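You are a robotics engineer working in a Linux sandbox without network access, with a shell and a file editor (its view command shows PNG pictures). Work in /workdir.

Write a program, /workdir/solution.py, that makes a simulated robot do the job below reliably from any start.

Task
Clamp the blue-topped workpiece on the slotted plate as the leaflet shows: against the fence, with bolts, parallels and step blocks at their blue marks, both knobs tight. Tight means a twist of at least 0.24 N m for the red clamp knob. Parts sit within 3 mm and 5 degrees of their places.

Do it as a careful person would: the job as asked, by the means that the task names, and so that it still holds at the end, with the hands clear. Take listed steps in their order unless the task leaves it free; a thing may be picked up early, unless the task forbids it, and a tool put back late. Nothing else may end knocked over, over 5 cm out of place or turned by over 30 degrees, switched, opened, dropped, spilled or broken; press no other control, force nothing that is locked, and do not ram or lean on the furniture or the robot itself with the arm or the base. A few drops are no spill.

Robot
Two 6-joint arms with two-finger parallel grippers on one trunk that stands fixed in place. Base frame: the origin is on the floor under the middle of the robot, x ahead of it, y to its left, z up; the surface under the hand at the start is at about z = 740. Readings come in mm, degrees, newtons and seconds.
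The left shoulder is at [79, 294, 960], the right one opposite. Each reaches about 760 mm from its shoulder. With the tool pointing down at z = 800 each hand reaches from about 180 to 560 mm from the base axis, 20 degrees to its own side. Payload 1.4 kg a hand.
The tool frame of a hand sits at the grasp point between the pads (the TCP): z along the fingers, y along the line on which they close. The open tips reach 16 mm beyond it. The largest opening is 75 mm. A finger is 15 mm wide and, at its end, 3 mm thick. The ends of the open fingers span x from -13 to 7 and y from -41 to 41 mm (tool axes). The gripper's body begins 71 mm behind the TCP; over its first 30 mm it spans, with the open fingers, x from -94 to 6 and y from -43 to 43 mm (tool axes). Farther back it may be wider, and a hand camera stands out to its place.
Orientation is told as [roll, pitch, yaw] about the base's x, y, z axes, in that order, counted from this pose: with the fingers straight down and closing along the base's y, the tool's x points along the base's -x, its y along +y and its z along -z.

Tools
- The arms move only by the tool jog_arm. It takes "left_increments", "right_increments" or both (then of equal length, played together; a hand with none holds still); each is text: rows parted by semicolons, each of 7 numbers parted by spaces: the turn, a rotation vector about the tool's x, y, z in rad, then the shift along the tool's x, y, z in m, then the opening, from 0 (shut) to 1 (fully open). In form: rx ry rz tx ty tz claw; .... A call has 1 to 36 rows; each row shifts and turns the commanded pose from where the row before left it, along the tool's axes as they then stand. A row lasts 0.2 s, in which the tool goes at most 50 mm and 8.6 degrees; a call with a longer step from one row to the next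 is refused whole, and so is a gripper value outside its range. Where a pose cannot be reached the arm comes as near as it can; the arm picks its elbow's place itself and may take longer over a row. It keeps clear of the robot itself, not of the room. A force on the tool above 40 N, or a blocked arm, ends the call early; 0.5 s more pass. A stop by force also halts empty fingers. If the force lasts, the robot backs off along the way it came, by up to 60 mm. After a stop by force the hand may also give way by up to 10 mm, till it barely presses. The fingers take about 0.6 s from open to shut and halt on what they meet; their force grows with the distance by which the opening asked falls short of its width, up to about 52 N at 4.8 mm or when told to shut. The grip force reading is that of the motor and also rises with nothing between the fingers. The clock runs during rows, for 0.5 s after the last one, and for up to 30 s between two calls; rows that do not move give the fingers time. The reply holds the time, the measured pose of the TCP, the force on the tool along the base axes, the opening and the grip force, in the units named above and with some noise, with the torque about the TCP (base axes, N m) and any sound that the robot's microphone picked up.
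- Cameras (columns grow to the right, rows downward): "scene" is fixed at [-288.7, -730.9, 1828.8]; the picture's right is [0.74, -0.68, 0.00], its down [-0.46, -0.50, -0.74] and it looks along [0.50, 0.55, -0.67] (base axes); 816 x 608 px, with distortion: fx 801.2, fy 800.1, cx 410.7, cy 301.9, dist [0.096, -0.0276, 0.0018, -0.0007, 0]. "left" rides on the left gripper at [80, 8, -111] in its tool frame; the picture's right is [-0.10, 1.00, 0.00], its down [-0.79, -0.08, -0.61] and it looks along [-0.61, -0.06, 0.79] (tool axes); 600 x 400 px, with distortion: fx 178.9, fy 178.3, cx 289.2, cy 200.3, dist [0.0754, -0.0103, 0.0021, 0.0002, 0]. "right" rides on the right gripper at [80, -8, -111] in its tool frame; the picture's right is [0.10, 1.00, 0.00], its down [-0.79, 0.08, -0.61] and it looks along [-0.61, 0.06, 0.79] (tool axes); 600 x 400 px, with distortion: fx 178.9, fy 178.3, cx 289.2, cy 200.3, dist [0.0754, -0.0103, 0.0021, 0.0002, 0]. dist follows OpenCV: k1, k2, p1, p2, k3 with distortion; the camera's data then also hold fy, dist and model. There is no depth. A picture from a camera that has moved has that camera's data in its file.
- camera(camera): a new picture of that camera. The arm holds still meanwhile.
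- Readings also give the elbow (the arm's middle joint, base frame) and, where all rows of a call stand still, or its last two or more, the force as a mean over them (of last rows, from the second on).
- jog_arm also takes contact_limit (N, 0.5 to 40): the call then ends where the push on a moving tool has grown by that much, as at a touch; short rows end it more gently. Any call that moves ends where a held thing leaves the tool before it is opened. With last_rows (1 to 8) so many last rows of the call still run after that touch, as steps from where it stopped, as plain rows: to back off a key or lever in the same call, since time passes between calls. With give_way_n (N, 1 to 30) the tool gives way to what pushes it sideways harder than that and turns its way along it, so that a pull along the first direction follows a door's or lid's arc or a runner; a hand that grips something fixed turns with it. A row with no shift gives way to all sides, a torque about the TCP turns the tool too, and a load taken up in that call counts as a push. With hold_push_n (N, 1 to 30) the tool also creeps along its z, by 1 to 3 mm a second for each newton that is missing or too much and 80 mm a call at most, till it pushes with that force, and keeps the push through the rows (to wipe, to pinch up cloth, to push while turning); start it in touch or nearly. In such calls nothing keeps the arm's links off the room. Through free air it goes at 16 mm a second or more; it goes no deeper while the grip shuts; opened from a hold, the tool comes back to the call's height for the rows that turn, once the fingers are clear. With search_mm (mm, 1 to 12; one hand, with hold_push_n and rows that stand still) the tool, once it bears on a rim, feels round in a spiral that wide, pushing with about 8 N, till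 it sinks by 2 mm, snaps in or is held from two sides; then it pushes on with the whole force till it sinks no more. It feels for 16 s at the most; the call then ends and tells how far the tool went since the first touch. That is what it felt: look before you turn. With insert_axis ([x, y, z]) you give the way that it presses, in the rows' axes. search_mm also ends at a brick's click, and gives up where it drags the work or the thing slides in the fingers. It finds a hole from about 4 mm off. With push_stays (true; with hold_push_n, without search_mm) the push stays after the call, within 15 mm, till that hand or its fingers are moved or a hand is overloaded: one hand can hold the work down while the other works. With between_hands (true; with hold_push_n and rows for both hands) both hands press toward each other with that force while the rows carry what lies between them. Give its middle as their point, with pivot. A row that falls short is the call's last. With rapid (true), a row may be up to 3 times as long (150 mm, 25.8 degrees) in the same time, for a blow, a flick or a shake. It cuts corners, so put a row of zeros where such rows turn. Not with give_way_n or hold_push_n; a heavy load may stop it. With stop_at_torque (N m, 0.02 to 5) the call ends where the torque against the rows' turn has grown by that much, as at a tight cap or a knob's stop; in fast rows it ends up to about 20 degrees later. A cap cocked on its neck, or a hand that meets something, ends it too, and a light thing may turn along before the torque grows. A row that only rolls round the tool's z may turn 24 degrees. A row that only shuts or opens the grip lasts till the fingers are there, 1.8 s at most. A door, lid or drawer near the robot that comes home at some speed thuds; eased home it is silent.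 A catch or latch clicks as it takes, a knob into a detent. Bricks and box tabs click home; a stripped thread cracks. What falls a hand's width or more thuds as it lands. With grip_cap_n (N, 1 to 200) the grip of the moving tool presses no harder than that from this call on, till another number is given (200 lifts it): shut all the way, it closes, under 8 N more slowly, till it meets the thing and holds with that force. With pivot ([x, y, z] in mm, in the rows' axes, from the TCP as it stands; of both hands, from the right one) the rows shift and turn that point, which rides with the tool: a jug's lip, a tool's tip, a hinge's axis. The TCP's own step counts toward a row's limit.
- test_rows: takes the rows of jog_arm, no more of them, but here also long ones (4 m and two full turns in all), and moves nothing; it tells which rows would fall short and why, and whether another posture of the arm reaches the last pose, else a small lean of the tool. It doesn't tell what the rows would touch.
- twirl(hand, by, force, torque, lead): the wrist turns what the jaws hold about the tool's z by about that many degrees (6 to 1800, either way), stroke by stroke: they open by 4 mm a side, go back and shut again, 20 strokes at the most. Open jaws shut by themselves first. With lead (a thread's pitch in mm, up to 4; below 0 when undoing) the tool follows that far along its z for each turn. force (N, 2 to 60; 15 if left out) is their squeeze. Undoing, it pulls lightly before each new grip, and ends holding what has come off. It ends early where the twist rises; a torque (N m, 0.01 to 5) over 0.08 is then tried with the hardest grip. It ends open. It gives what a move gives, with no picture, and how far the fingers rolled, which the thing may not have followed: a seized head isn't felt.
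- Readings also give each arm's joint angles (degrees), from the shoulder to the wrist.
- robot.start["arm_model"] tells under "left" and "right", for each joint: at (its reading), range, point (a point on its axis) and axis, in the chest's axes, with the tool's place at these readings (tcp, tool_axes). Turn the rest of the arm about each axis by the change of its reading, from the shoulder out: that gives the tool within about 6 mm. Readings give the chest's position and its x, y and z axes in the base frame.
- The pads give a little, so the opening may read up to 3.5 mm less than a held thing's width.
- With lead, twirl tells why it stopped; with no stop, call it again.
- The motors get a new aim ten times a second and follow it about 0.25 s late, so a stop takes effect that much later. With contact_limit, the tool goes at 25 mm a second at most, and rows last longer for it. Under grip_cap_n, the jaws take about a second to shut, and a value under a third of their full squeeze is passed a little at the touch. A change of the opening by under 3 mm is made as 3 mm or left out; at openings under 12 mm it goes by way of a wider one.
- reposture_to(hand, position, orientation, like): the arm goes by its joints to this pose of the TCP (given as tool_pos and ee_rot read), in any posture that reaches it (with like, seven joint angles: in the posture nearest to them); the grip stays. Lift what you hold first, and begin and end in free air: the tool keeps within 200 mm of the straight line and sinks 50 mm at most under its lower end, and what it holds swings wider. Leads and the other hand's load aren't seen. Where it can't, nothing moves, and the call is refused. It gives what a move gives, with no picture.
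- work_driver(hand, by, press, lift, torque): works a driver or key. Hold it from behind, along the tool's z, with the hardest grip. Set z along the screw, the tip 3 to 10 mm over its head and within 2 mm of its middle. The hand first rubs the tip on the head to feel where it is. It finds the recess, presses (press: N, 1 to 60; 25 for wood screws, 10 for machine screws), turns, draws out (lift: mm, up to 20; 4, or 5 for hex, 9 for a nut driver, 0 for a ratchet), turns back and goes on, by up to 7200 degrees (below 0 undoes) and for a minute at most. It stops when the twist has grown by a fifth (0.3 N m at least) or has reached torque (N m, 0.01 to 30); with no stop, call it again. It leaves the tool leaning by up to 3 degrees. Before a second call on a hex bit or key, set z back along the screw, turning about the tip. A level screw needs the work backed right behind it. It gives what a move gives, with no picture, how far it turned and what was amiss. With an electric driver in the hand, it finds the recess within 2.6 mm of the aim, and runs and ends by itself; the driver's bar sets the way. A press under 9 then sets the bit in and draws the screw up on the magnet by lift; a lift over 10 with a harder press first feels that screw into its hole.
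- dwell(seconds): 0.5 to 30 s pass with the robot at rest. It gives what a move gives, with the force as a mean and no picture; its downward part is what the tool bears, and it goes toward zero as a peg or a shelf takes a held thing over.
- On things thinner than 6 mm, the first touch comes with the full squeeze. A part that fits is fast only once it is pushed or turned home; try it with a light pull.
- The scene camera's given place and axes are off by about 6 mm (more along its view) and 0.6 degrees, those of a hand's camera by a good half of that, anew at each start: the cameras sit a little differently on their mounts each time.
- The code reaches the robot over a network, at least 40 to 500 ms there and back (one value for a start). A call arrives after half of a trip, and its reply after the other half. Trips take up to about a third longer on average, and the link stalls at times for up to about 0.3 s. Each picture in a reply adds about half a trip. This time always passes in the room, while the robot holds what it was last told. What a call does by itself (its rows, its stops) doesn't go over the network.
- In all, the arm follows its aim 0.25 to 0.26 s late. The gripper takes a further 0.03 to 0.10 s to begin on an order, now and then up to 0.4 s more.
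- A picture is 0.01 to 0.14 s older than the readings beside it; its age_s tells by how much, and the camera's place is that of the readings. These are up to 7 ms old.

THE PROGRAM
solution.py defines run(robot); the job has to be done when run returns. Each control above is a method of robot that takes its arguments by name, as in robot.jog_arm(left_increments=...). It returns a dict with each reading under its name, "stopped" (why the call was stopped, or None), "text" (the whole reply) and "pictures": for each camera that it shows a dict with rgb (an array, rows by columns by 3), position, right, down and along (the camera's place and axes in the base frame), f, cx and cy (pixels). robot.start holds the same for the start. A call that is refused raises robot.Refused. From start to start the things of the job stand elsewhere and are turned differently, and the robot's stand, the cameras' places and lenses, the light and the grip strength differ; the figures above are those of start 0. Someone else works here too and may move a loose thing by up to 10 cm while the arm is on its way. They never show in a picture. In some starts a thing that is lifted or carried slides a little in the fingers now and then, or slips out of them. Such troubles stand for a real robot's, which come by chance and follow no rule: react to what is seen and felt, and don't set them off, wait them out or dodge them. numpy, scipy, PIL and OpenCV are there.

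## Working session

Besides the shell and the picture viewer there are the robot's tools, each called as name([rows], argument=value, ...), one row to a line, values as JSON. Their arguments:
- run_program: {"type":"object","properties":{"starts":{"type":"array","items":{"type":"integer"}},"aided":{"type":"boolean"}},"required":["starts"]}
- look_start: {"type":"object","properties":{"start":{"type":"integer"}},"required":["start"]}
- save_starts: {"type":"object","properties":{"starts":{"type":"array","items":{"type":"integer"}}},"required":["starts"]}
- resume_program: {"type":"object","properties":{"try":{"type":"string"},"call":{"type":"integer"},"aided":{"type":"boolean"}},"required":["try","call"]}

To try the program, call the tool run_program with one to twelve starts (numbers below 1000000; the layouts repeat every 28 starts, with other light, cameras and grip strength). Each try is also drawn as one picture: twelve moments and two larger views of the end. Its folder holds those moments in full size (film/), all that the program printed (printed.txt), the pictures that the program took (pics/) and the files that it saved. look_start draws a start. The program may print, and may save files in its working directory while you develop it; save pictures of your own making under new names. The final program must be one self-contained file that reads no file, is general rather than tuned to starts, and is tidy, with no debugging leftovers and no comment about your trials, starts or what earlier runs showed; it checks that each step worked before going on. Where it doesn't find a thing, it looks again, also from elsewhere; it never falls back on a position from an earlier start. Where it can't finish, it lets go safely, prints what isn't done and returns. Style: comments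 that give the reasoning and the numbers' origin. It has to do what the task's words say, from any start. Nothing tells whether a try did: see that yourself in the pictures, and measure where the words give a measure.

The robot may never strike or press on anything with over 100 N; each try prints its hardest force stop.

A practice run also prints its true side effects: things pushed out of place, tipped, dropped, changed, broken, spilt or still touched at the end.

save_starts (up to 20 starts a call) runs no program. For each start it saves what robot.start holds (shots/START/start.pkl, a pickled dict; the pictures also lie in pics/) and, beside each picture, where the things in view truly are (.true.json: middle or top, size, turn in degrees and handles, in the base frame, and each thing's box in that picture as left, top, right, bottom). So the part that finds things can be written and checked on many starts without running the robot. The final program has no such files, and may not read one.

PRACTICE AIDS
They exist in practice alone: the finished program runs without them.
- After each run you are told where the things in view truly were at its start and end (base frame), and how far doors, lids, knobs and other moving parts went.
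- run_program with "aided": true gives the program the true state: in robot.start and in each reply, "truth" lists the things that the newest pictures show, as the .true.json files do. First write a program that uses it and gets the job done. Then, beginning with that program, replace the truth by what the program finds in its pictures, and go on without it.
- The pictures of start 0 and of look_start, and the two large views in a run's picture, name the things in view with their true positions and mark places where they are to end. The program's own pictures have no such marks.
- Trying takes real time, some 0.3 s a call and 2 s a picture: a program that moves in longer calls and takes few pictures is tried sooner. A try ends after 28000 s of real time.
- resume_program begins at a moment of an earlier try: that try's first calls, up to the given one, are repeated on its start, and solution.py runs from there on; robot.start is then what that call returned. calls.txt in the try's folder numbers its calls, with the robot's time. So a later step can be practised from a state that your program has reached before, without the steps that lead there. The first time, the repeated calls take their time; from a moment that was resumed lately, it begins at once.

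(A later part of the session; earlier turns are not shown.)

View /workdir/tmp/t.png

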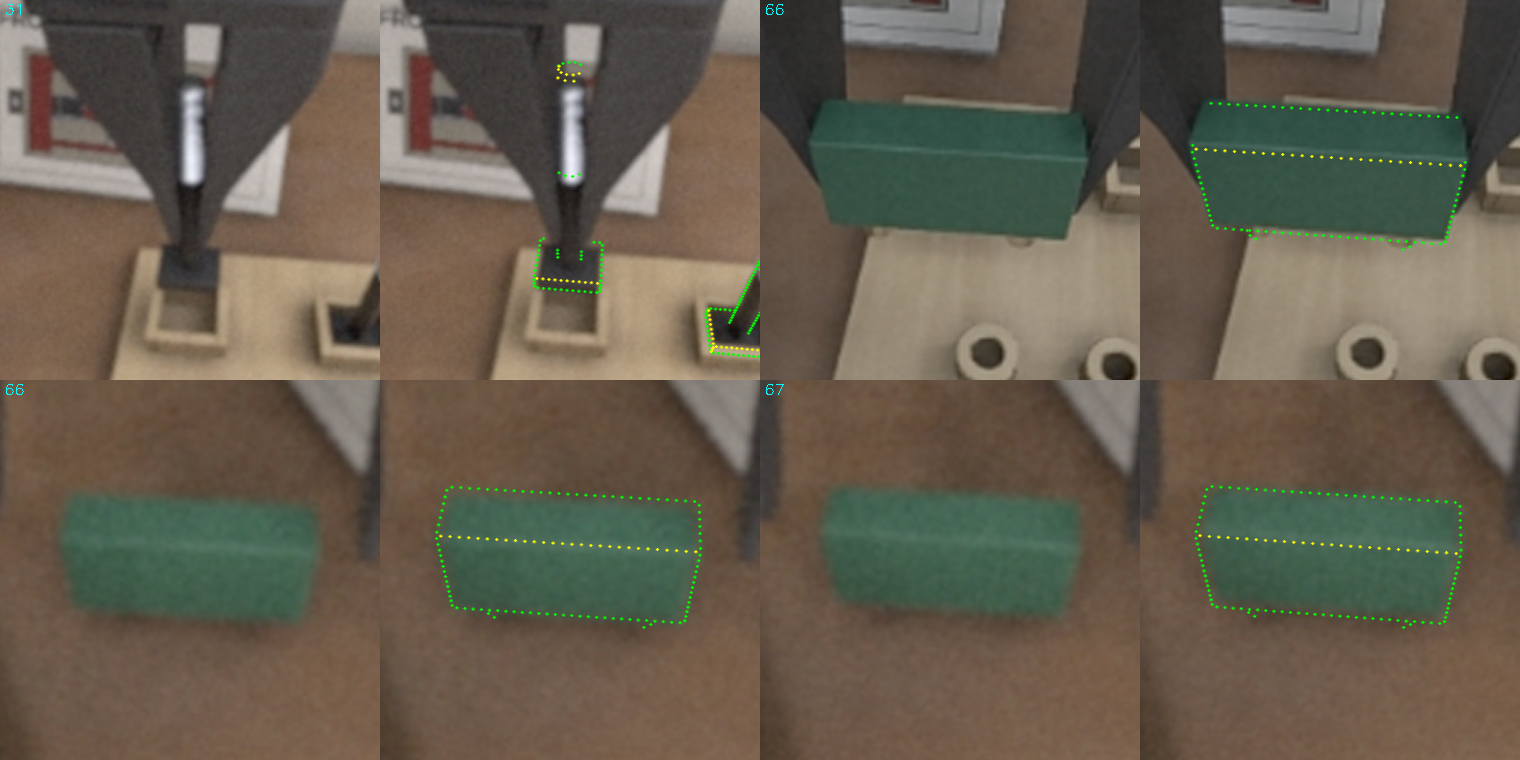

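```bash
cd /workdir && wc -l src/* && cat src/50_arm.py
```

```text
   123 src/10_geometry.py
   123 src/20_solids.py
    90 src/30_models.py
   252 src/35_parts.py
   167 src/40_vision.py
   235 src/45_finder.py
   292 src/50_arm.py
   121 src/60_bench.py
   179 src/70_rig.py
   120 src/75_scout.py
   173 src/80_planner.py
   250 src/85_handler.py
    80 src/87_winder.py
   218 src/90_job.py
  2423 total


# ---------------------------------------------------------------- where a hand truly is

def gravity_load(q):
    """Rough torques (N m) that the arm's weight puts on shoulder, elbow and wrist."""
    upper, lower, hand = np.moveaxis(np.radians(np.cumsum(q[..., 1:4], -1)), -1, 0)
    wrist = 1.8 * np.sin(hand)
    elbow = wrist + 5.4 * np.sin(lower - 0.24)
    return np.stack([elbow + 9.3 * np.sin(upper), elbow, wrist], -1)


class Calibration:
    """Kalman filter for the difference between an arm's readings and its true pose.

    Every picture that shows the plate or the fingers refines it. What the model leaves
    unexplained goes into a local term, which fades as the joints move on.
    """

    BASE, OFFSET, CAMERA = slice(0, 6), slice(6, 12), slice(12, 18)
    SAG, LASH, LOCAL = slice(18, 21), slice(21, 27), slice(27, 33)
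    LOCAL_SPREAD = np.array([0.07, 0.07, 0.07, 0.12, 0.12, 0.12])
    FLOOR = np.diag([0.1, 0.1, 0.1, 0.03, 0.03, 0.03]) ** 2  # no picture is trusted beyond this
    ROUGH_PLATE = shift(430, 0, 740 - TABLE)

    def __init__(self, side):
        self.side = side
        self.state = np.zeros(33)
        self.state[self.SAG] = 0.05, 0.02, 0.25
        self.state[self.LASH] = -0.12, 0, 0, 0, -0.05, 0
        self.covariance = np.diag(np.r_[
            200, 200, 10, 0.3, 0.3, 3,
            0.3, 1.5, 1.5, 3, 3, 3,
            2, 2, 4.5, 0.3, 0.3, 0.3,
            0.03, 0.05, 0.15,
            0.08, 0.02, 0.02, 0.03, 0.05, 0.05,
            self.LOCAL_SPREAD] ** 2)

    def base(self, state=None):
        return twist((self.state if state is None else state)[self.BASE]) @ inv(self.ROUGH_PLATE)

    def mount(self, state=None):
        state = self.state if state is None else state
        return CAMERA_MOUNT[self.side] @ twist(state[self.CAMERA])

    def error(self, q, play, state):
        sag = np.zeros(np.shape(q))
        sag[..., 1:4] = state[self.SAG] * gravity_load(q)
        return state[self.OFFSET] + state[self.LOCAL] + state[self.LASH] * play + sag

    def tool(self, q, play=0, state=None):
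        state = self.state if state is None else state
        return self.base(state) @ forward(q + self.error(q, play, state), self.side)

    def joints(self, tool, play=0):
        """The readings at which the tool truly is at the given pose or poses."""
        true = backward(inv(self.base()) @ tool, self.side)
        return true - self.error(true - self.error(true, play, self.state), play, self.state)

    def fade(self, travel):
        keep = np.ones(len(self.state))
        keep[self.LOCAL] = np.exp(-travel / 80)
        self.state *= keep
        self.covariance *= np.outer(keep, keep)
        fresh = (1 - keep[self.LOCAL] ** 2) * self.LOCAL_SPREAD ** 2
        self.covariance[self.LOCAL, self.LOCAL] += np.diag(fresh)

    def doubt(self, predict):
        """One-sigma twists of a predicted pose, as the columns of a matrix."""
        slope = jacobian(predict, self.state)
        return np.linalg.cholesky(slope @ self.covariance @ slope.T + self.FLOOR)

    def absorb(self, predict, pose, information):
        """Take in a measured pose; `predict` gives that pose for any state."""
        noise = inv(information + 1e-4 * np.eye(6)) + self.FLOOR
        state = self.state
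        for _ in range(3):
            slope = jacobian(predict, state)
            gain = self.covariance @ slope.T @ inv(slope @ self.covariance @ slope.T + noise)
            miss = untwist(inv(predict(state)) @ pose) + slope @ (state - self.state)
            state = self.state + gain @ miss
        self.state = state
        self.covariance = self.covariance - gain @ slope @ self.covariance
        self.covariance = (self.covariance + self.covariance.T) / 2


# ---------------------------------------------------------------- driving an arm

class Mishap(Exception):
    """A step did not go as planned; the message tells how."""


class Arm:
    """Drives one arm in joint space, making up for the friction in its joints.

    A joint stays put until its command leads by about FRICTION, and then moves in jerks of a
    few tenths of a degree. So moves add that lead, and `settle` trims what is left.
    """

    FRICTION = np.array([0.27, 0.76, 0.45, 0.45, 0.38, 0.37])
    JERK = 0.1
    # The elbow is no use for trimming: near full reach it turns far for little effect.
    SUBSETS = grid([0, 1], [0, 1], [0], [0, 1], [0, 1], [0, 1])[1:].astype(bool)
    SHOULDER_LIFT = 1  # the joint that moves a hand most nearly up and down

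    def __init__(self, robot, name):
        self.robot, self.name = robot, name
        self.side = 1 if name == "left" else -1
        self.model = Calibration(self.side)
        self.q, self.play = None, np.zeros(6)
        self.read(robot.start)
        self.command = self.q.copy()
        self.lead = np.zeros(6)  # from -1 to 1: which way each joint's friction is taken up
        self.bias = np.zeros(6)  # what the command needs besides, mostly for weight
        self.claw = min(self.opening / MAX_OPENING, 1.0)
        self.load, self.hold = None, None  # the thing in the fingers and its pose there
        self.width = 0.0  # its width; the pads give, so the opening reads less
        self.brown = np.zeros(3)  # the table's colour in this hand's camera

    def read(self, reply):
        self.reply = reply
        self.opening = reply[self.name + "_grip_width"]
        # The joint angles are rounded to 0.1 degrees; the tool's pose tells them more finely.
        q = np.delete(reply[self.name + "_joint angles"], 2)
        pose = shift(*reply[self.name + "_tool_pos"])
        pose[:3, :3] = Rotation.from_euler("xyz", reply[self.name + "_ee_rot"], True).as_matrix()
        self.note(self.refine(q, pose @ FINGERS_DOWN, 30))

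    def refine(self, q, pose, stiffness):
        weight = np.array([10, 10, 10, 18, 18, 18])
        slope = jacobian(lambda x: forward(x, self.side), q) * weight[:, None]
        miss = untwist(inv(forward(q, self.side)) @ pose) * weight
        return q + np.linalg.solve(slope.T @ slope + stiffness ** 2 * np.eye(6), slope.T @ miss)

    def note(self, q):
        if self.q is not None:
            self.model.fade(abs(q - self.q).sum())
            self.play = (self.play + (q - self.q) / 0.15).clip(-1, 1)
        self.q = q

    @property
    def tool(self):
        return self.model.tool(self.q, self.play)

    @property
    def shoulder(self):
        return apply(self.model.base(), SHOULDER[None] * [1, self.side, 1])[0]

    def joints(self, tool):
        return self.model.joints(tool, self.play)

    def steps(self, path):
        poses = forward(np.array(path), self.side)
        return untwist(inv(poses[:-1]) @ poses[1:])

    def send(self, commands):
        """Play rows of joint commands."""
        path = [self.command]
        for command, step in zip(commands, self.steps([self.command, *commands])):
            # A row may go 50 mm and 8.6 degrees.
            parts = int(max(norm(step[:3]) / 46, norm(step[3:]) / 8)) + 1
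            path += list(np.linspace(path[-1], command, parts + 1)[1:])
        for first in range(1, len(path), 36):
            chunk = path[first:first + 36]
            steps = self.steps([self.command, *chunk])
            rows = [[*np.radians(step[3:]), *step[:3] / 1000, self.claw] for step in steps]
            text = "; ".join(" ".join(f"{number:.8f}" for number in row) for row in rows)
            try:
                self.read(self.robot.jog_arm(**{self.name + "_increments": text}))
            except self.robot.Refused as refusal:
                raise Mishap(f"a move of the {self.name} arm was refused") from refusal
            self.command = np.array(chunk[-1])
            if why := self.reply["stopped"]:
                self.synchronise()
                raise Mishap(f"the {self.name} arm was stopped ({why})")

    def synchronise(self):
        """Make the robot's commanded pose a known one again."""
        pose = forward(self.q, self.side)
        angles = Rotation.from_matrix((pose @ FINGERS_DOWN)[:3, :3]).as_euler("xyz", True)
        self.command, self.lead = self.q.copy(), np.zeros(6)
        with contextlib.suppress(self.robot.Refused):
            self.read(self.robot.reposture_to(hand=self.name, position=pose[:3, 3].tolist(),
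                                              orientation=angles.tolist()))

    def rows(self, waypoints, step):
        """Joint commands through the waypoints, at most `step` mm or step / 5 degrees a row."""
        path = [self.q]
        for goal in waypoints:
            start = path[-1]
            moves = self.steps(np.linspace(start, goal, 9))
            size = max(norm(moves[:, :3], axis=1).max(), 5 * norm(moves[:, 3:], axis=1).max())
            path += list(np.linspace(start, goal, int(8 * size / step) + 2)[1:])
        commands = []
        for before, after in zip(path, path[1:]):
            self.lead = (self.lead + (after - before) / 0.15).clip(-1, 1)
            commands.append(after + self.bias + self.lead * self.FRICTION)
        return commands

    def follow(self, waypoints, step=30, free=True):
        """Go through joint waypoints. Moves in free air also teach the bias."""
        commands = self.rows(waypoints, step)
        self.send(commands + commands[-1:])
        miss = waypoints[-1] - self.q
        if free and abs(miss).max() > 4:
            self.synchronise()
            raise Mishap(f"the {self.name} arm fell short of its aim")
        if free:
            self.bias = (self.bias + 0.7 * miss).clip(-1.6, 1.6)

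    def line(self, goal, step=12, free=True):
        """Go straight to a tool pose."""
        start = self.tool
        move = untwist(inv(start) @ goal)
        shares = np.linspace(0, 1, int(norm(move * [1, 1, 1, 3, 3, 3]) / 12) + 2)[1:]
        path = self.joints(np.array([start @ twist(move * share) for share in shares]))
        if joint_room(path).min() < 0:
            raise Mishap(f"a pose is out of the {self.name} arm's reach")
        self.follow(path, step, free)

    def miss(self, goal, point):
        """Shift of a point of the tool, and turn, that would bring the tool to `goal`."""
        now = self.tool
        turned = untwist(goal @ inv(now))[3:]
        return np.r_[apply(goal, point[None])[0] - apply(now, point[None])[0], turned]

    def slope(self, point, q):
        """Shift of a point of the tool, and turn, for a degree of each joint; in the columns."""
        axes = np.kron(np.eye(2), self.model.tool(q)[:3, :3])
        return axes @ jacobian(lambda x: self.model.tool(x) @ shift(*point), q)

    def settle(self, goal, slack, point, above=False, free=True):
        """Trim the joints until a point of the tool is within `slack` (a twist) of the goal.

        Each joint that is moved adds a jerk's worth of scatter, so the fewest and gentlest
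        joints that can take up the error are used. With `above`, the goal need only lie on the
        arc that `sink` will follow. Returns whether it was there already.
        """
        slope, across = self.slope(point, self.q), np.diag(1 / np.array(slack))
        if above:
            arc = slope[:, self.SHOULDER_LIFT]
            across = across @ (np.eye(6) - np.outer(arc, np.eye(6)[Z]) / arc[Z])
        slope = across @ slope
        for trims in range(7):
            miss = across @ self.miss(goal, point)
            if abs(miss).max() < 1:
                return trims == 0
            options = []
            for used in self.SUBSETS:
                change = np.zeros(6)
                few = slope[:, used]
                change[used] = np.linalg.solve(few.T @ few + np.eye(used.sum()), few.T @ miss)
                scatter = (few ** 2).sum() * self.JERK ** 2
                options.append((((miss - slope @ change) ** 2).sum() + scatter, change))
            change = min(options, key=lambda option: option[0])[1].clip(-2, 2).round(3)
            lead = np.where(change == 0, self.lead, np.sign(change))
            # Coming from rest, a joint needs less lead than after a long move.
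            aim = self.command + 0.85 * change + 0.6 * (lead - self.lead) * self.FRICTION
            self.lead = lead
            self.send([aim, aim])
            if free:
                self.bias += 0.3 * (aim - self.q - lead * self.FRICTION - self.bias)
        return False

    def sink(self, point, distance):
        """Lower a point of the tool by turning one joint alone.

        The way is a little aslant, but the other joints stay stuck, so no jerk leads off it.
        """
        joint = self.SHOULDER_LIFT
        change = -distance / self.slope(point, self.q)[Z, joint]
        self.lead[joint] = np.sign(change)
        aim = self.command.copy()
        aim[joint] = (self.q + self.bias + self.lead * self.FRICTION)[joint] + change
        self.send([*np.linspace(self.command, aim, int(abs(distance) / 2) + 3)[1:], aim])

    def grip(self, opening):
        """Set the fingers' opening and give them time to get there."""
        self.claw = float(np.clip(opening / MAX_OPENING, 0, 1))
        self.send([self.command] * 2)

    def picture(self):
        picture = self.robot.camera(camera=self.name)["pictures"][self.name]
        self.note(self.refine(self.q, camera_pose(picture) @ inv(CAMERA_MOUNT[self.side]), 2))
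        return picture


def camera_pose(picture):
    pose = shift(*picture["position"])
    axes = np.c_[picture["right"], picture["down"], picture["along"]]
    pose[:3, :3] = Rotation.from_matrix(axes).as_matrix()
    return pose
```

```bash
cd /workdir && cat src/85_handler.py
```

```text
# ---------------------------------------------------------------- handling parts

def in_slot(kind, pose):
    """Whether a bolt's head is under the lips of the middle slot."""
    x, y, z = pose[:3, 3]
    return kind is BOLT and abs(x) < 8 and abs(y) < LAND_END + 10 and z < SLOT_FLOOR + 6


class Handler:
    """Takes parts up and sets them down, and checks each move in the hand's camera."""

    PAD_MIDDLE = np.array([0, 0, 8.0])
    HELD = 0.2  # the share of its outline that a held part shows at least
    # Where a part catches on a rim, it is tried at these offsets (mm) along and across the
    # camera's line of sight; along it, the picture tells least.
    OFFSETS = [(0, 0), (0, 0), (1, 0), (-1, 0), (0, 0.8), (0, -0.8), (2, 0), (-2, 0)]

    def __init__(self, rig, scout):
        self.rig, self.scout, self.bench = rig, scout, rig.bench

    def track(self, thing, arm, sideways=2.0, height=0.3):
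        """Renew a thing's pose from where the hand is; Mishap if it has gone."""
        view, kind = self.rig.snap(arm), thing.kind
        sighting = Sighting([view], kind, thing.pose, flat_doubt(thing.pose, sideways, 2, height),
                            self.bench.solids([thing]))
        if sighting.score < Scout.LIKELY:
            raise Mishap(f"a {kind.name} is not where it was expected")
        thing.pose = sighting.pose

    def fit_load(self, arm, view, spread):
        """Fit the load in a picture; `spread` is how it may have moved between the pads."""
        pad = shift(*self.PAD_MIDDLE)
        basis = jacobian(lambda x: pad @ twist(x * spread) @ inv(pad) @ arm.hold, np.zeros(6))
        return Fit([view], arm.load.kind.solid, arm.tool @ arm.hold, basis, self.bench.solids())

    def see_load(self, arm, fresh=False):
        """Check how the load sits in the fingers; returns whether it has slid.

        One picture tells little about depth, so a hold that still fits is left as it is.
        """
        view, kind = self.rig.snap(arm), arm.load.kind
        fit = self.fit_load(arm, view, [0.7, 0.4, 0.5, 1, 1, 1.5])
        loose = self.fit_load(arm, view, [2, 0.5, 4, 1.5, 6, 4])
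        if loose.support * loose.count > 1.12 * fit.support * fit.count + 4:
            fit = loose
        if fit.support < self.HELD:
            raise Mishap(f"a {kind.name} does not sit in the fingers as it should")
        gap = untwist(inv(arm.tool @ arm.hold) @ fit.pose)
        slid = gap @ fit.information @ gap > 25
        if fresh or slid:
            arm.hold = inv(arm.tool) @ fit.pose
        return slid

    def headroom(self, arm, tool, relief):
        """How far the hand and its load must rise from `tool` to clear all that lies round."""
        heights = np.arange(20, 90, 5)
        tools = np.array([raised(tool, height) for height in heights])
        clear = self.rig.room(arm, relief, tools, 8) >= 12
        reach = np.isfinite(comfort(arm.joints(tools), 2))
        return heights[reach & clear].min(initial=heights[reach].max(initial=35))

    def opening_for(self, thing, tool):
        """The opening that leaves the fingers most room, inside and outside."""
        skin = apply(inv(tool) @ thing.pose, thing.kind.skin)
        width = 2 * abs(skin[on_finger(skin, 1), Y]).max(initial=0)
        openings = np.minimum(width + np.array([6, 8, 10, 13, 16]), MAX_OPENING)
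        outside = self.bench.relief([thing]).hand_room(np.repeat(tool[None], 5, 0), openings, 0.3)
        return openings[np.minimum(outside + 1, (openings - width) / 2).argmax()]

    def straddle(self, thing, move):
        """Bring the open fingers down on both sides of a thing; returns the tool's aim."""
        arm, kind = move.arm, thing.kind
        grasp = inv(thing.pose) @ move.start @ inv(move.hold)  # the tool's pose in the part's frame
        tool = thing.pose @ grasp
        arm.grip(self.opening_for(thing, tool))
        height = self.headroom(arm, tool, self.bench.relief(floor=CRUISE))
        self.rig.travel(arm, arm.joints(raised(tool, height)))
        self.track(thing, arm)
        # The last look is taken with the fingertips just above the part.
        tip = apply(tool, np.array([[0, 0, FINGER_TIP]]))[0, Z]
        above = np.clip(apply(thing.pose, kind.solid.corners)[:, Z].max() + 6 - tip, 10, height)
        arm.line(raised(thing.pose @ grasp, above), 8)
        self.track(thing, arm)
        tool = thing.pose @ grasp
        sideways = np.clip((arm.opening - move.width) / 6, 0.7, 1.3)
        arm.settle(raised(tool, above), [sideways, sideways, 3, 1.5, 1.5, 1.5], self.PAD_MIDDLE)
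        arm.line(raised(tool, 1), 5, free=False)
        arm.settle(tool, [1.2, 1.2, 0.7, 1.5, 1.5, 1.5], self.PAD_MIDDLE, free=False)
        if abs(arm.miss(tool, self.PAD_MIDDLE)[Z]) > 2.5:
            raise Mishap(f"the fingers did not get down round a {kind.name}")
        return tool

    def close(self, thing, move):
        move.arm.grip(0)
        if not -4.5 < move.arm.opening - move.width < 2.5:
            raise Mishap(f"the fingers missed a {thing.kind.name}")

    def grasp(self, thing, move):
        arm, tool = move.arm, self.straddle(thing, move)
        # Closing squares the part to the pads and centres it; along them it stays where it was.
        slip = untwist(inv(arm.tool) @ tool) * [1, 0, 1, 0, 1, 0]
        self.close(thing, move)
        arm.load, arm.hold, arm.width = thing, twist(slip) @ move.hold, move.width
        thing.pose = None

    def lift(self, arm):
        """Go straight up until the hand and its load are clear."""
        height = self.headroom(arm, arm.tool, self.bench.relief(floor=CRUISE))
        arm.line(raised(arm.tool, height), 7, free=False)

    def carry(self, arm, pose):
        """Bring the load to a clear height over a pose."""
        for _ in range(3):
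            tool = pose @ inv(arm.hold)
            if np.isinf(comfort(arm.joints(tool), 2)):
                raise Mishap(f"the {arm.name} arm cannot bring a {arm.load.kind.name} there")
            self.rig.travel(arm, arm.joints(raised(tool, self.headroom(arm, tool, self.bench.relief()))))
            if not self.see_load(arm):
                break
        if self.bench.relief().hand_room((pose @ inv(arm.hold))[None], arm.opening + 6, -0.5) < 0:
            raise Mishap(f"a {arm.load.kind.name} has slid too far in the fingers")

    def approach(self, arm, pose, depth, slack=0.4, gap=4.0):
        """Line the load up `gap` above a pose, then let it sink to `depth` below it.

        Returns the height above the pose at which it stopped.
        """
        point, tool = arm.hold[:3, 3], pose @ inv(arm.hold)
        q = arm.joints(tool)
        q[arm.SHOULDER_LIFT] += gap / arm.slope(point, q)[Z, arm.SHOULDER_LIFT]
        arm.line(arm.model.tool(q, arm.play), 6)
        for _ in range(4):
            self.see_load(arm)
            point, tool = arm.hold[:3, 3], pose @ inv(arm.hold)
            if arm.settle(tool, [slack, slack, 1.5, 1, 1, 1], point, above=True):
                break
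        arm.sink(point, depth - arm.miss(tool, point)[Z])
        return -arm.miss(tool, point)[Z]

    def push(self, arm, pose):
        """Press the load straight towards a pose; returns by how much it stays short.

        The arm is so soft that 10 mm make only 2 N sideways and 5 N downward.
        """
        tool = pose @ inv(arm.hold)
        arm.line(tool, 3, free=False)
        return arm.miss(tool, arm.hold[:3, 3])[:3]

    def insert(self, arm, mouth):
        """Lower the load into its hole or onto its bolt, which it meets at the pose `mouth`."""
        self.carry(arm, mouth)
        sight = unit(arm.tool @ arm.model.mount()[:, 2] * [1, 1, 0, 0])[:3]
        for offset in np.array(self.OFFSETS) @ [sight, np.cross([0, 0, 1], sight)]:
            self.approach(arm, shift(*offset) @ mouth, 3)
            # Sinking on aslant would jam it; now that it is guided, a straight push will do.
            if self.push(arm, raised(shift(*offset) @ mouth, -9))[Z] > -5.5:
                return
        raise Mishap(f"a {arm.load.kind.name} would not go in")

    def lower(self, arm, pose):
        """Press the load lightly down to a pose, and check that it has got there."""
        if self.push(arm, raised(pose, -3))[Z] < -5:
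            raise Mishap(f"a {arm.load.kind.name} does not go all the way down")

    def put(self, arm, pose, slack=0.6):
        """Stand the load, which is above it, on a flat support."""
        if self.approach(arm, pose, 2, slack) > 2:
            raise Mishap(f"a {arm.load.kind.name} met something before it was down")

    def let_go(self, arm, pose):
        """Let go of the load, which then rests at about `pose`, and lift the hand off it."""
        thing, now = arm.load, arm.tool @ arm.hold
        thing.pose = shift(*(now - pose)[:2, 3]) @ pose
        arm.grip(self.opening_for(thing, arm.tool))
        arm.load = None
        self.lift(arm)

    def release(self, arm, pose):
        """Let go of the load and see where it has come to rest."""
        thing = arm.load
        self.let_go(arm, pose)
        self.track(thing, arm, 1.5, 0.15)

    def fetch(self, thing, target):
        """Take a thing in a grasp that suits the stop that `target()` makes; returns the move."""
        for _ in range(6):
            self.scout.locate(thing)
            stop = target()
            move = plan(self.rig, thing, stop)
            self.grasp(thing, move)
            self.lift(move.arm)
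            self.see_load(move.arm, fresh=True)
            if move.target is stop:
                return move
            self.carry(move.arm, move.end)
            self.put(move.arm, move.end, 1.5)
            self.release(move.arm, move.end)
        raise Mishap(f"a {thing.kind.name} could not be brought into a fit grasp")

    def set_aside(self, arm):
        """Put the load down on a free spot of the table, however it sits in the fingers."""
        thing, relief = arm.load, self.bench.relief()
        self.lift(arm)
        spots = table_spots(self.rig, thing.kind, arm.tool[:3, 3])
        poses = np.array([shift(*spot) @ turn(Z, heading) @ rest @ same for spot in spots
                          for heading in range(0, 360, 30) for rest in thing.kind.rests
                          for same in thing.kind.symmetry])
        tools = poses @ inv(arm.hold)
        cost = comfort(arm.joints(tools)) + 6 * tools[:, Z, Z] - poses[:, Z, Z]
        best = np.argsort(cost)[:min(60, np.isfinite(cost).sum())]
        if not len(best):
            raise Mishap(f"there is nowhere to put a {thing.kind.name} down")
        # If it has slid up between the fingers, it must be let go just above the table.
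        gaps = np.arange(0, 40, 2)
        room = np.array([relief.hand_room(raised(tools[best], gap), arm.opening + 6) for gap in gaps])
        lowest = np.where(room.max(0) > 1, gaps[(room > 1).argmax(0)], 99)
        choice = (cost[best] + lowest).argmin()
        tool = raised(tools[best[choice]], lowest[choice])
        self.rig.travel(arm, arm.joints(raised(tool, self.headroom(arm, tool, relief))))
        self.rig.snap(arm)
        arm.line(raised(tool, -1), 5, free=False)
        self.let_go(arm, poses[best[choice]])

    def recover(self):
        """After a mishap: empty the hands safely and take them clear."""
        for arm in self.rig.arms:
            if arm.load:
                arm.grip(0)
                pose = arm.tool @ arm.hold
                if arm.opening < 2.5:
                    arm.load.pose, arm.load = pose, None  # the search begins where it fell
                elif in_slot(arm.load.kind, pose):
                    self.let_go(arm, pose)
                else:
                    self.set_aside(arm)
            elif arm.claw == 0:
                arm.grip(arm.opening + 10)
            if abs(arm.q - PARKED).max() > 10:
                self.lift(arm)

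    def withdraw(self):
        """End with empty hands, well clear of the work."""
        for _ in range(3):
            with contextlib.suppress(Mishap):
                self.recover()
                for arm in self.rig.arms:
                    self.rig.travel(arm, PARKED)
                return
```

```bash
cd /workdir && cat src/90_job.py src/87_winder.py src/75_scout.py
```

```text
# ---------------------------------------------------------------- the job

def lengthwise(x, y, z, end=1):
    """A pose on the plate with the part's x along the slots, pointing to the plate's `end`."""
    return shift(x, y, z) @ turn(Z, 90 * end)


def nearest(poses, pose):
    return poses[norm(untwist(inv(pose) @ poses), axis=1).argmin()]


class Job:
    """The leaflet's steps. Heights follow from the parts' sizes, places from the blue marks."""

    SLACKS = (1.8, 2.0, 2.2, 2.4, 2.5, 2.6)  # mm; the task allows 3, and measuring errs by 0.5
    # The workpiece with the fence behind it, as one thing to be pinched.
    PAIR = Kind("workpiece", WORKPIECE.solid, None, None, turns(1), [],
                [Pinch(shift(y=-7), 64, (-9, 9, 2, 12))])

    def __init__(self, robot):
        self.rig = Rig(robot)
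        self.bench, self.scout = self.rig.bench, Scout(self.rig)
        self.handler = Handler(self.rig, self.scout)
        self.placed = {}  # (kind, end of the plate) -> thing

    def fetch(self, thing, pose, **wishes):
        """Take a thing up for a pose; returns the arm and the pose's equal that suits the grasp."""
        kind = thing.kind
        move = self.handler.fetch(thing, lambda: Stop(self.rig, kind, pose @ kind.symmetry,
                                                      self.bench.relief([thing]), **wishes))
        return move.arm, move.end

    def stand(self, thing, goal):
        """Stand a part on the plate or on the parallels, coming down well clear of the fence."""
        arm, pose = self.fetch(thing, goal, tilt=30)
        self.handler.carry(arm, shift(-4) @ pose)
        self.handler.push(arm, shift(-4, 0, 7) @ pose)
        self.handler.put(arm, pose)
        self.handler.release(arm, pose)

    def enter_slot(self, thing, goal):
        """Stand a bolt in the end pocket and work its head under the slot's lips."""
        handler, way = self.handler, -LAND_END - 11 - goal[Y, 3]
        arm, pose = self.fetch(thing, goal, tilt=30, closing=Y,
                               moves=[shift(y=y) for y in np.linspace(way - 5, 0, 5)[:-1]])
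        mouth = shift(y=way) @ pose
        handler.carry(arm, shift(y=-5) @ mouth)
        handler.push(arm, shift(0, -5, 6) @ mouth)
        for aside in (0, 0, 0.7, -0.7, 1.4, -1.4):  # the head has 0.6 mm of play to each side
            handler.put(arm, shift(aside, -1.8) @ mouth, 0.3)
            if handler.push(arm, shift(aside, 12, -2) @ mouth)[Y] < 9:
                return arm, pose
            handler.push(arm, shift(y=-6) @ mouth)
        raise Mishap("a bolt would not enter the slot")

    def slide_in(self, thing, goal):
        """Bring a bolt to its mark. Gripped, it would tilt the soft wrist and wedge in the slot,
        so one open finger, leaning back, pushes it along with its very tip."""
        handler = self.handler
        if thing.pose is not None and in_slot(BOLT, thing.pose):
            self.scout.review([thing], 4)
            stop = Stop(self.rig, BOLT, thing.pose @ BOLT.symmetry, self.bench.relief([thing]),
                        [shift(y=goal[Y, 3] - thing.pose[Y, 3])], closing=Y)
            move = Move(stop, stop).feasible()
            handler.grasp(thing, move)
            arm, pose = move.arm, nearest(goal @ BOLT.symmetry, move.start)
        else:
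            arm, pose = self.enter_slot(thing, goal)
        tool = pose @ inv(arm.hold)
        tool = raised(tool, 3 - (tool[Z] @ HAND_OUTLINE[:2].T).min())
        way = (arm.tool - tool)[Y, 3]
        ahead = -np.sign(way) * 6  # at this opening the bolt trails the hand's middle by 6 mm
        arm.grip(20)
        arm.load, thing.pose = None, shift(y=way) @ pose
        leaning = about(goal[:3, 3] * [1, 1, 0], turn(X, 0.8 * ahead)) @ tool
        for y in np.linspace(way, ahead, int(abs(way) / 15) + 2):
            arm.line(shift(y=y) @ leaning, 5)
            lag = arm.miss(shift(y=y) @ leaning, handler.PAD_MIDDLE)[Y]
            thing.pose = shift(y=y - lag - ahead) @ pose
            if abs(lag) > 10:
                raise Mishap("a bolt sticks in the slot")
        arm.line(tool, 4)
        self.rig.snap(arm)
        arm.settle(tool, [1.5, 0.5, 2, 1, 1.5, 2], handler.PAD_MIDDLE)
        for opening in (6, 20):  # closing centres it
            arm.grip(opening)
        handler.lift(arm)
        thing.pose = pose
        handler.track(thing, arm, 1.5, 0.15)

    def plug_in(self, thing, goal):
        """Set the fence's pins into their holes."""
        arm, pose = self.fetch(thing, goal, tilt=30)
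        self.handler.insert(arm, raised(pose, 10))
        self.handler.lower(arm, pose)
        self.handler.release(arm, pose)

    def seat(self, thing, goal):
        """Stand the workpiece just short of the fence, then pinch the two together."""
        handler = self.handler
        self.stand(thing, shift(-1.3) @ goal)
        thing.pose = nearest(thing.pose @ WORKPIECE.symmetry, goal)
        stop = Stop(self.rig, self.PAIR, goal[None], self.bench.relief([thing]))
        move = Move(stop, stop).feasible()
        handler.straddle(thing, move)
        handler.close(thing, move)
        thing.pose = shift(y=thing.pose[Y, 3]) @ goal
        move.arm.grip(MAX_OPENING)
        handler.lift(move.arm)
        handler.track(thing, move.arm, 1.5, 0.15)

    def bolt_tip(self, goal):
        bolt = self.placed[BOLT, np.sign(goal[Y, 3])]
        self.scout.review([bolt])
        return apply(bolt.pose, np.array([[0, 0, 78]]))[0]

    def lay_strap(self, thing, goal):
        """Lower a strap over its bolt, well clear of the block's top step, then back onto the
        step below."""
        handler, tip = self.handler, self.bolt_tip(goal)
        arm, pose = self.fetch(thing, goal, tilt=25)
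        inward = shift(tip[X], -3 * np.sign(goal[Y, 3])) @ pose
        handler.insert(arm, raised(inward, tip[Z] - goal[Z, 3]))
        handler.lower(arm, raised(inward, 7))
        handler.put(arm, shift(tip[X] / 2) @ pose)
        handler.release(arm, pose)

    def lay_washer(self, thing, goal):
        """Lower a washer over its bolt and let it drop the last bit, for the fingers' sake."""
        handler, tip = self.handler, self.bolt_tip(goal)
        arm, pose = self.fetch(thing, shift(*tip[:2], goal[Z, 3] + 4), tilt=25)
        handler.insert(arm, raised(pose, tip[Z] - goal[Z, 3] - 4))
        handler.push(arm, pose)
        handler.release(arm, raised(pose, -4))

    def screw_on(self, knob, goal):
        """Set a knob on its bolt, down which it slides by 8 mm to the thread, and wind it tight."""
        handler = self.handler
        if not knob.near_goal():
            arm, pose = self.fetch(knob, shift(*self.bolt_tip(goal)), tilt=20)
            handler.insert(arm, pose)
            handler.let_go(arm, raised(pose, -8))
            handler.track(knob, arm, 0.8, 0.5)
        Winder(handler, knob, goal).tighten()

    def steps(self):
        for end in (1, -1):
            yield BOLT, end, lengthwise(0, end * BOLT_Y, SLOT_FLOOR), self.slide_in
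        yield FENCE, 0, lengthwise(FENCE_X, 0, -10), self.plug_in
        for end in (-1, 1):
            yield PARALLEL, end, lengthwise(-11.7, end * PARALLEL_Y, 0), self.stand
        yield WORKPIECE, 0, lengthwise(0, 0, 16), self.seat
        for end in (-1, 1):
            yield BLOCK, end, lengthwise(0, end * 78.2, 0, end), self.stand
        for end in (-1, 1):
            y = self.placed[BLOCK, end].middle[Y] - end * 23.5
            yield STRAP, end, lengthwise(0, y, 36, end), self.lay_strap
        for end in (-1, 1):
            yield WASHER, end, shift(*self.placed[BOLT, end].pose[:2, 3], 46), self.lay_washer
        for end in (-1, 1):
            yield KNOB, end, shift(0, end * BOLT_Y, 50), self.screw_on

    def is_done(self, thing, slack):
        """Whether a thing that was let go in a mishap has come to rest in its place anyway."""
        if thing.kind in (WORKPIECE, KNOB) or not thing.near_goal():
            return False  # these two take more than placing
        self.scout.locate(thing)
        return thing.error() < slack

    def do(self, kind, end, goal, skill):
        """Carry out one step, and again after a mishap, each time with a little more slack."""
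        free = [t for t in self.bench.things if t.kind is kind and t not in self.placed.values()]
        thing = min(free, key=lambda t: np.inf if t.pose is None else norm(t.middle - goal[:3, 3]))
        thing.goal = goal
        for attempt, slack in enumerate(self.SLACKS):
            try:
                if attempt:
                    self.handler.recover()
                if not (attempt and self.is_done(thing, slack)):
                    skill(thing, goal)
                if thing.error() > 1.2:
                    self.scout.review([thing])
                if thing.error() > slack:
                    raise Mishap(f"a {kind.name} is {thing.error():.1f} mm off its place")
                self.placed[kind, end] = thing
                return
            except Mishap as mishap:
                print(f"Mishap: {mishap}.")
        raise Mishap(f"a {kind.name} could not be put in its place")

    def inspect(self):
        """Measure the clamp once more, since tightening may have shifted something."""
        for side in (-1, 1):
            self.scout.review([thing for (kind, end), thing in self.placed.items()
                               if end * side >= 0 and kind in (WORKPIECE, BLOCK, STRAP, KNOB)])

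    def report(self):
        faults = [f"{thing.kind.name} not placed" if thing not in self.placed.values()
                  else f"{thing.kind.name} {thing.error():.1f} mm off" for thing in self.bench.things
                  if thing not in self.placed.values() or thing.error() > 3]
        print("Not done: " + ", ".join(faults) + "." if faults else "The workpiece is clamped.")

    def run(self):
        try:
            self.scout.survey()
            for step in self.steps():
                self.do(*step)
            self.inspect()
        except Mishap as mishap:
            print(f"Stopping: {mishap}.")
        self.handler.withdraw()
        self.report()


def run(robot):
    Job(robot).run()


# ---------------------------------------------------------------- winding a knob tight

class Winder:
    """Turns a knob stroke by stroke about the place where it has to end.

    The tool's z lies beside the wrist's axis and is read some degrees wrong, so the strokes are
    made with the whole, calibrated arm. A grip that closes along the slot also draws the loose
    bolt back to its mark.
    """

    # In N m over the free-running reading. The first is half as much again as is asked for; a
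    # weak grip slips on the lobes before that, and then a lasting twist of the second will do.
    TIGHT, FIRM = 0.37, 0.28
    OPENING = 48.0  # the lobes span 32 mm
    PITCH = 1.25
    MOST_TURNS = 12  # five take up the play; many more mean that something is wrong

    def __init__(self, handler, knob, goal):
        self.handler, self.knob, self.axis = handler, knob, goal[:3, 3]
        seated = raised(goal, 1.5) @ turn(Z, heading_of(knob.pose))
        relief, options = handler.bench.relief([knob]), []
        for stroke in (180, 135, 90, 45):  # the lobes repeat every 45 degrees
            moves = [about(self.axis, turn(Z, -angle)) for angle in range(45, stroke + 1, 45)]
            for closing, toll in ((Y, 0), (None, 1.5)):
                stop = Stop(handler.rig, KNOB, seated @ KNOB.symmetry, relief, moves, 15, toll, closing)
                move = Move(stop, stop)
                options.append((move.cost + 300 / stroke, stroke, move))
        _, self.stroke, self.move = min(options, key=lambda option: option[0])
        self.arm, self.home = self.move.feasible().arm, self.move.start @ inv(self.move.hold)
        self.idle = {}  # for each angle of the stroke the least torque: the arm's own friction
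        self.step, self.firm_steps = 45, 0

    def tool(self, angle):
        return about(self.axis, turn(Z, -angle)) @ self.home

    def swing(self, start, end, free):
        angles = np.linspace(start, end, int(np.ceil(abs(end - start) / 7.5)) + 1)[1:]
        self.arm.follow(self.arm.joints(self.tool(angles)), 40, free)

    def twist_felt(self, angle):
        torque = self.arm.reply[self.arm.name + "_wrist_torque"][Z]
        mark = np.ceil(angle / 45)
        self.idle[mark] = min(self.idle.get(mark, 0.15), max(torque, 0.06))
        return torque - self.idle[mark]

    def wind(self):
        """One stroke; returns whether the knob is tight."""
        angle = 0
        while angle < self.stroke:
            step = min(self.step, self.stroke - angle)
            self.swing(angle, angle + step, free=False)
            angle += step
            felt = self.twist_felt(angle)
            self.firm_steps += felt > self.FIRM
            if felt > self.TIGHT or self.firm_steps > 9:
                return True
            if felt > 0.15:  # it grows by about 0.15 N m in 45 degrees
                self.step = 15
        return False

    def tighten(self):
        handler, arm, knob = self.handler, self.arm, self.knob
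        handler.straddle(knob, self.move)
        for _ in range(self.MOST_TURNS * 360 // self.stroke):
            arm.settle(self.home, [0.9, 0.9, 2, 1.5, 1.5, 3], handler.PAD_MIDDLE)
            handler.close(knob, self.move)
            tight = self.wind()
            height = max(knob.pose[Z, 3] - self.PITCH * self.stroke / 360, self.axis[Z])
            knob.pose = shift(*self.axis[:2], height) @ turn(Z, heading_of(arm.tool @ self.move.hold))
            arm.grip(self.OPENING)
            if tight:
                break
            self.swing(self.stroke, 0, free=True)
            handler.rig.snap(arm)
        else:
            raise Mishap("a knob does not get tight")
        handler.lift(arm)
        handler.scout.review([knob], height=1.5)


# ---------------------------------------------------------------- finding the parts

class Scout:
    """Finds the parts and keeps track of them."""

    # Table points that together show each arm's half of the bench; more for a second round.
    TOURS = [{1: [(-140, 40), (-130, 230), (0, 280), (185, 265), (140, 70)],
              -1: [(-140, -120), (-140, -310), (-20, -280), (110, -290), (100, -170)]},
             {1: [(-120, 140), (-60, 320), (60, 200), (100, 320), (230, 290), (120, 0)],
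              -1: [(-120, -30), (-80, -220), (-100, -400), (30, -390), (30, -210), (190, -330),
                   (130, -90)]}]
    # True parts score 1.0 to 1.7 from close by and a little less from afar; chance gives up to 0.8.
    LIKELY, SURE, CLEAR = 0.65, 0.9, 1.1

    def __init__(self, rig):
        self.rig, self.bench = rig, rig.bench

    def tour(self, arm, number):
        return [view for x, y in self.TOURS[number % 2][arm.side]
                for view in self.rig.look(arm, (x, y, TABLE), 230, radius=90)]

    def survey(self):
        """Calibrate the arms and find the fixtures and the parts."""
        bench, views = self.bench, []
        for arm in self.rig.arms:
            self.rig.calibrate(arm)
            views += self.tour(arm, 0)
        bench.fixtures[LEAFLET] = find_leaflet(views)
        del bench.zones[LEAFLET_ZONE]
        board = find_board(views)
        if board.support > 0.3:
            bench.fixtures[BOARD] = board.pose
        # What is found masks its place for the rest, so the clearest sightings go first. Before
        # all come the bolts, whose shiny ends look like other parts lying behind them.
        self.assign(views, bench.missing(BOLT), self.SURE)
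        self.assign(views, bench.missing(), self.CLEAR)
        self.assign(views, bench.missing(), self.LIKELY)
        if bench.missing():
            views += self.tour(self.rig.arms[1], 1) + self.tour(self.rig.arms[0], 1)
            self.assign(views, bench.missing(), self.LIKELY)
        bench.chart(views)
        del bench.zones[TALL_ZONE]
        bench.begun = True

    def sightings(self, views, kind, centre, half, spots, but, expected=()):
        board = self.bench.fixtures.get(BOARD)
        seats = [board @ place for place in BOARD_PLACES.get(kind, []) if board is not None]
        seats = [pose for pose in seats if norm((kind.middle(pose) - centre)[:2]) < half]
        found = find(views, kind, self.bench.ground(centre, half), self.bench.solids(but), spots,
                     expected, seats)
        return [s for s in found if not any(
            t.overlaps(s) for t in self.bench.things if t.pose is not None and t not in but)]

    def assign(self, views, things, least, centre=np.zeros(3), half=500):
        """Give the things the best sightings round a point."""
        missing, seen = list(things), []
        if any(thing.kind is FENCE for thing in things):
            missing += [Thing(CAP), Thing(CAP)]
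        kinds = dict.fromkeys(thing.kind for thing in missing)
        found = [s for kind in kinds for s in self.sightings(views, kind, centre, half, 11, things)]
        for sighting in found:
            # Far from the plate lie the other jobs' parts, some of which look much alike.
            sighting.score -= max(norm(sighting.middle) - 400, 0) / 300
        for sighting in sorted(found, key=lambda s: -s.score):
            takers = [thing for thing in missing if thing.kind is sighting.kind]
            if takers and sighting.score > least and not any(t.overlaps(sighting) for t in seen):
                takers[0].pose = sighting.pose
                missing.remove(takers[0])
                seen.append(takers[0])

    def views_of(self, point, distance, radius, count):
        """Views of a point from different sides, by the nearer arm if it can."""
        views = []
        for arm in sorted(self.rig.arms, key=lambda arm: norm(arm.shoulder - point)):
            while len(views) < count:
                more = self.rig.look(arm, point, distance, radius=radius, tilt=35, avoid=views)
                if not more:
                    break
                views += more
        return views

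    def inspect(self, thing, sure):
        """Look closely at where a thing should be, and renew its pose; None if it is not there."""
        kind, centre = thing.kind, thing.middle
        views = self.views_of(centre, 140, kind.solid.radius, 2)
        expected = [thing.pose, thing.goal] if thing.near_goal() else [thing.pose]
        found = self.sightings(views, kind, centre, 35, 2, [thing], expected)
        thing.pose = found[0].pose if found and found[0].score > sure else None
        for rival in (STRAP, BLOCK, CAP):
            if thing.pose is not None and rival.paint is kind.paint and rival is not kind:
                if any(s.score > found[0].score and thing.overlaps(s)
                       for s in self.sightings(views, rival, thing.middle, 25, 1, [thing])):
                    thing.pose = None

    def review(self, things, sideways=1.5, height=0.15):
        """Measure built-in parts, whose height is known, from two sides."""
        middle = np.mean([thing.middle for thing in things], 0)
        radius = max(norm(thing.middle - middle) + thing.kind.solid.radius for thing in things)
        views = self.views_of(middle, max(130, 2.5 * radius), radius, 2)
        for thing in things:
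            basis = flat_doubt(thing.pose, sideways, 2, height)
            thing.pose = Fit(views, thing.kind.solid, thing.pose, basis, self.bench.solids([thing])).pose

    def locate(self, thing):
        """Make sure of a thing's pose; if it has gone, search round its place and then all over."""
        last = None if thing.pose is None else thing.middle
        for attempt in range(5):
            if attempt in (1, 2) and last is not None:
                views = self.views_of(last * [1, 1, 0] + [0, 0, TABLE], 170 + 50 * attempt, 90, 3)
                self.assign(views, [thing], self.LIKELY, last, 150)
            elif attempt:
                views = [view for arm in self.rig.arms for view in self.tour(arm, attempt)]
                self.assign(views, [thing], self.LIKELY)
            if thing.pose is not None:
                self.inspect(thing, self.SURE - 0.04 * attempt)
            if thing.pose is not None:
                return
        raise Mishap(f"a {thing.kind.name} was not found")
```

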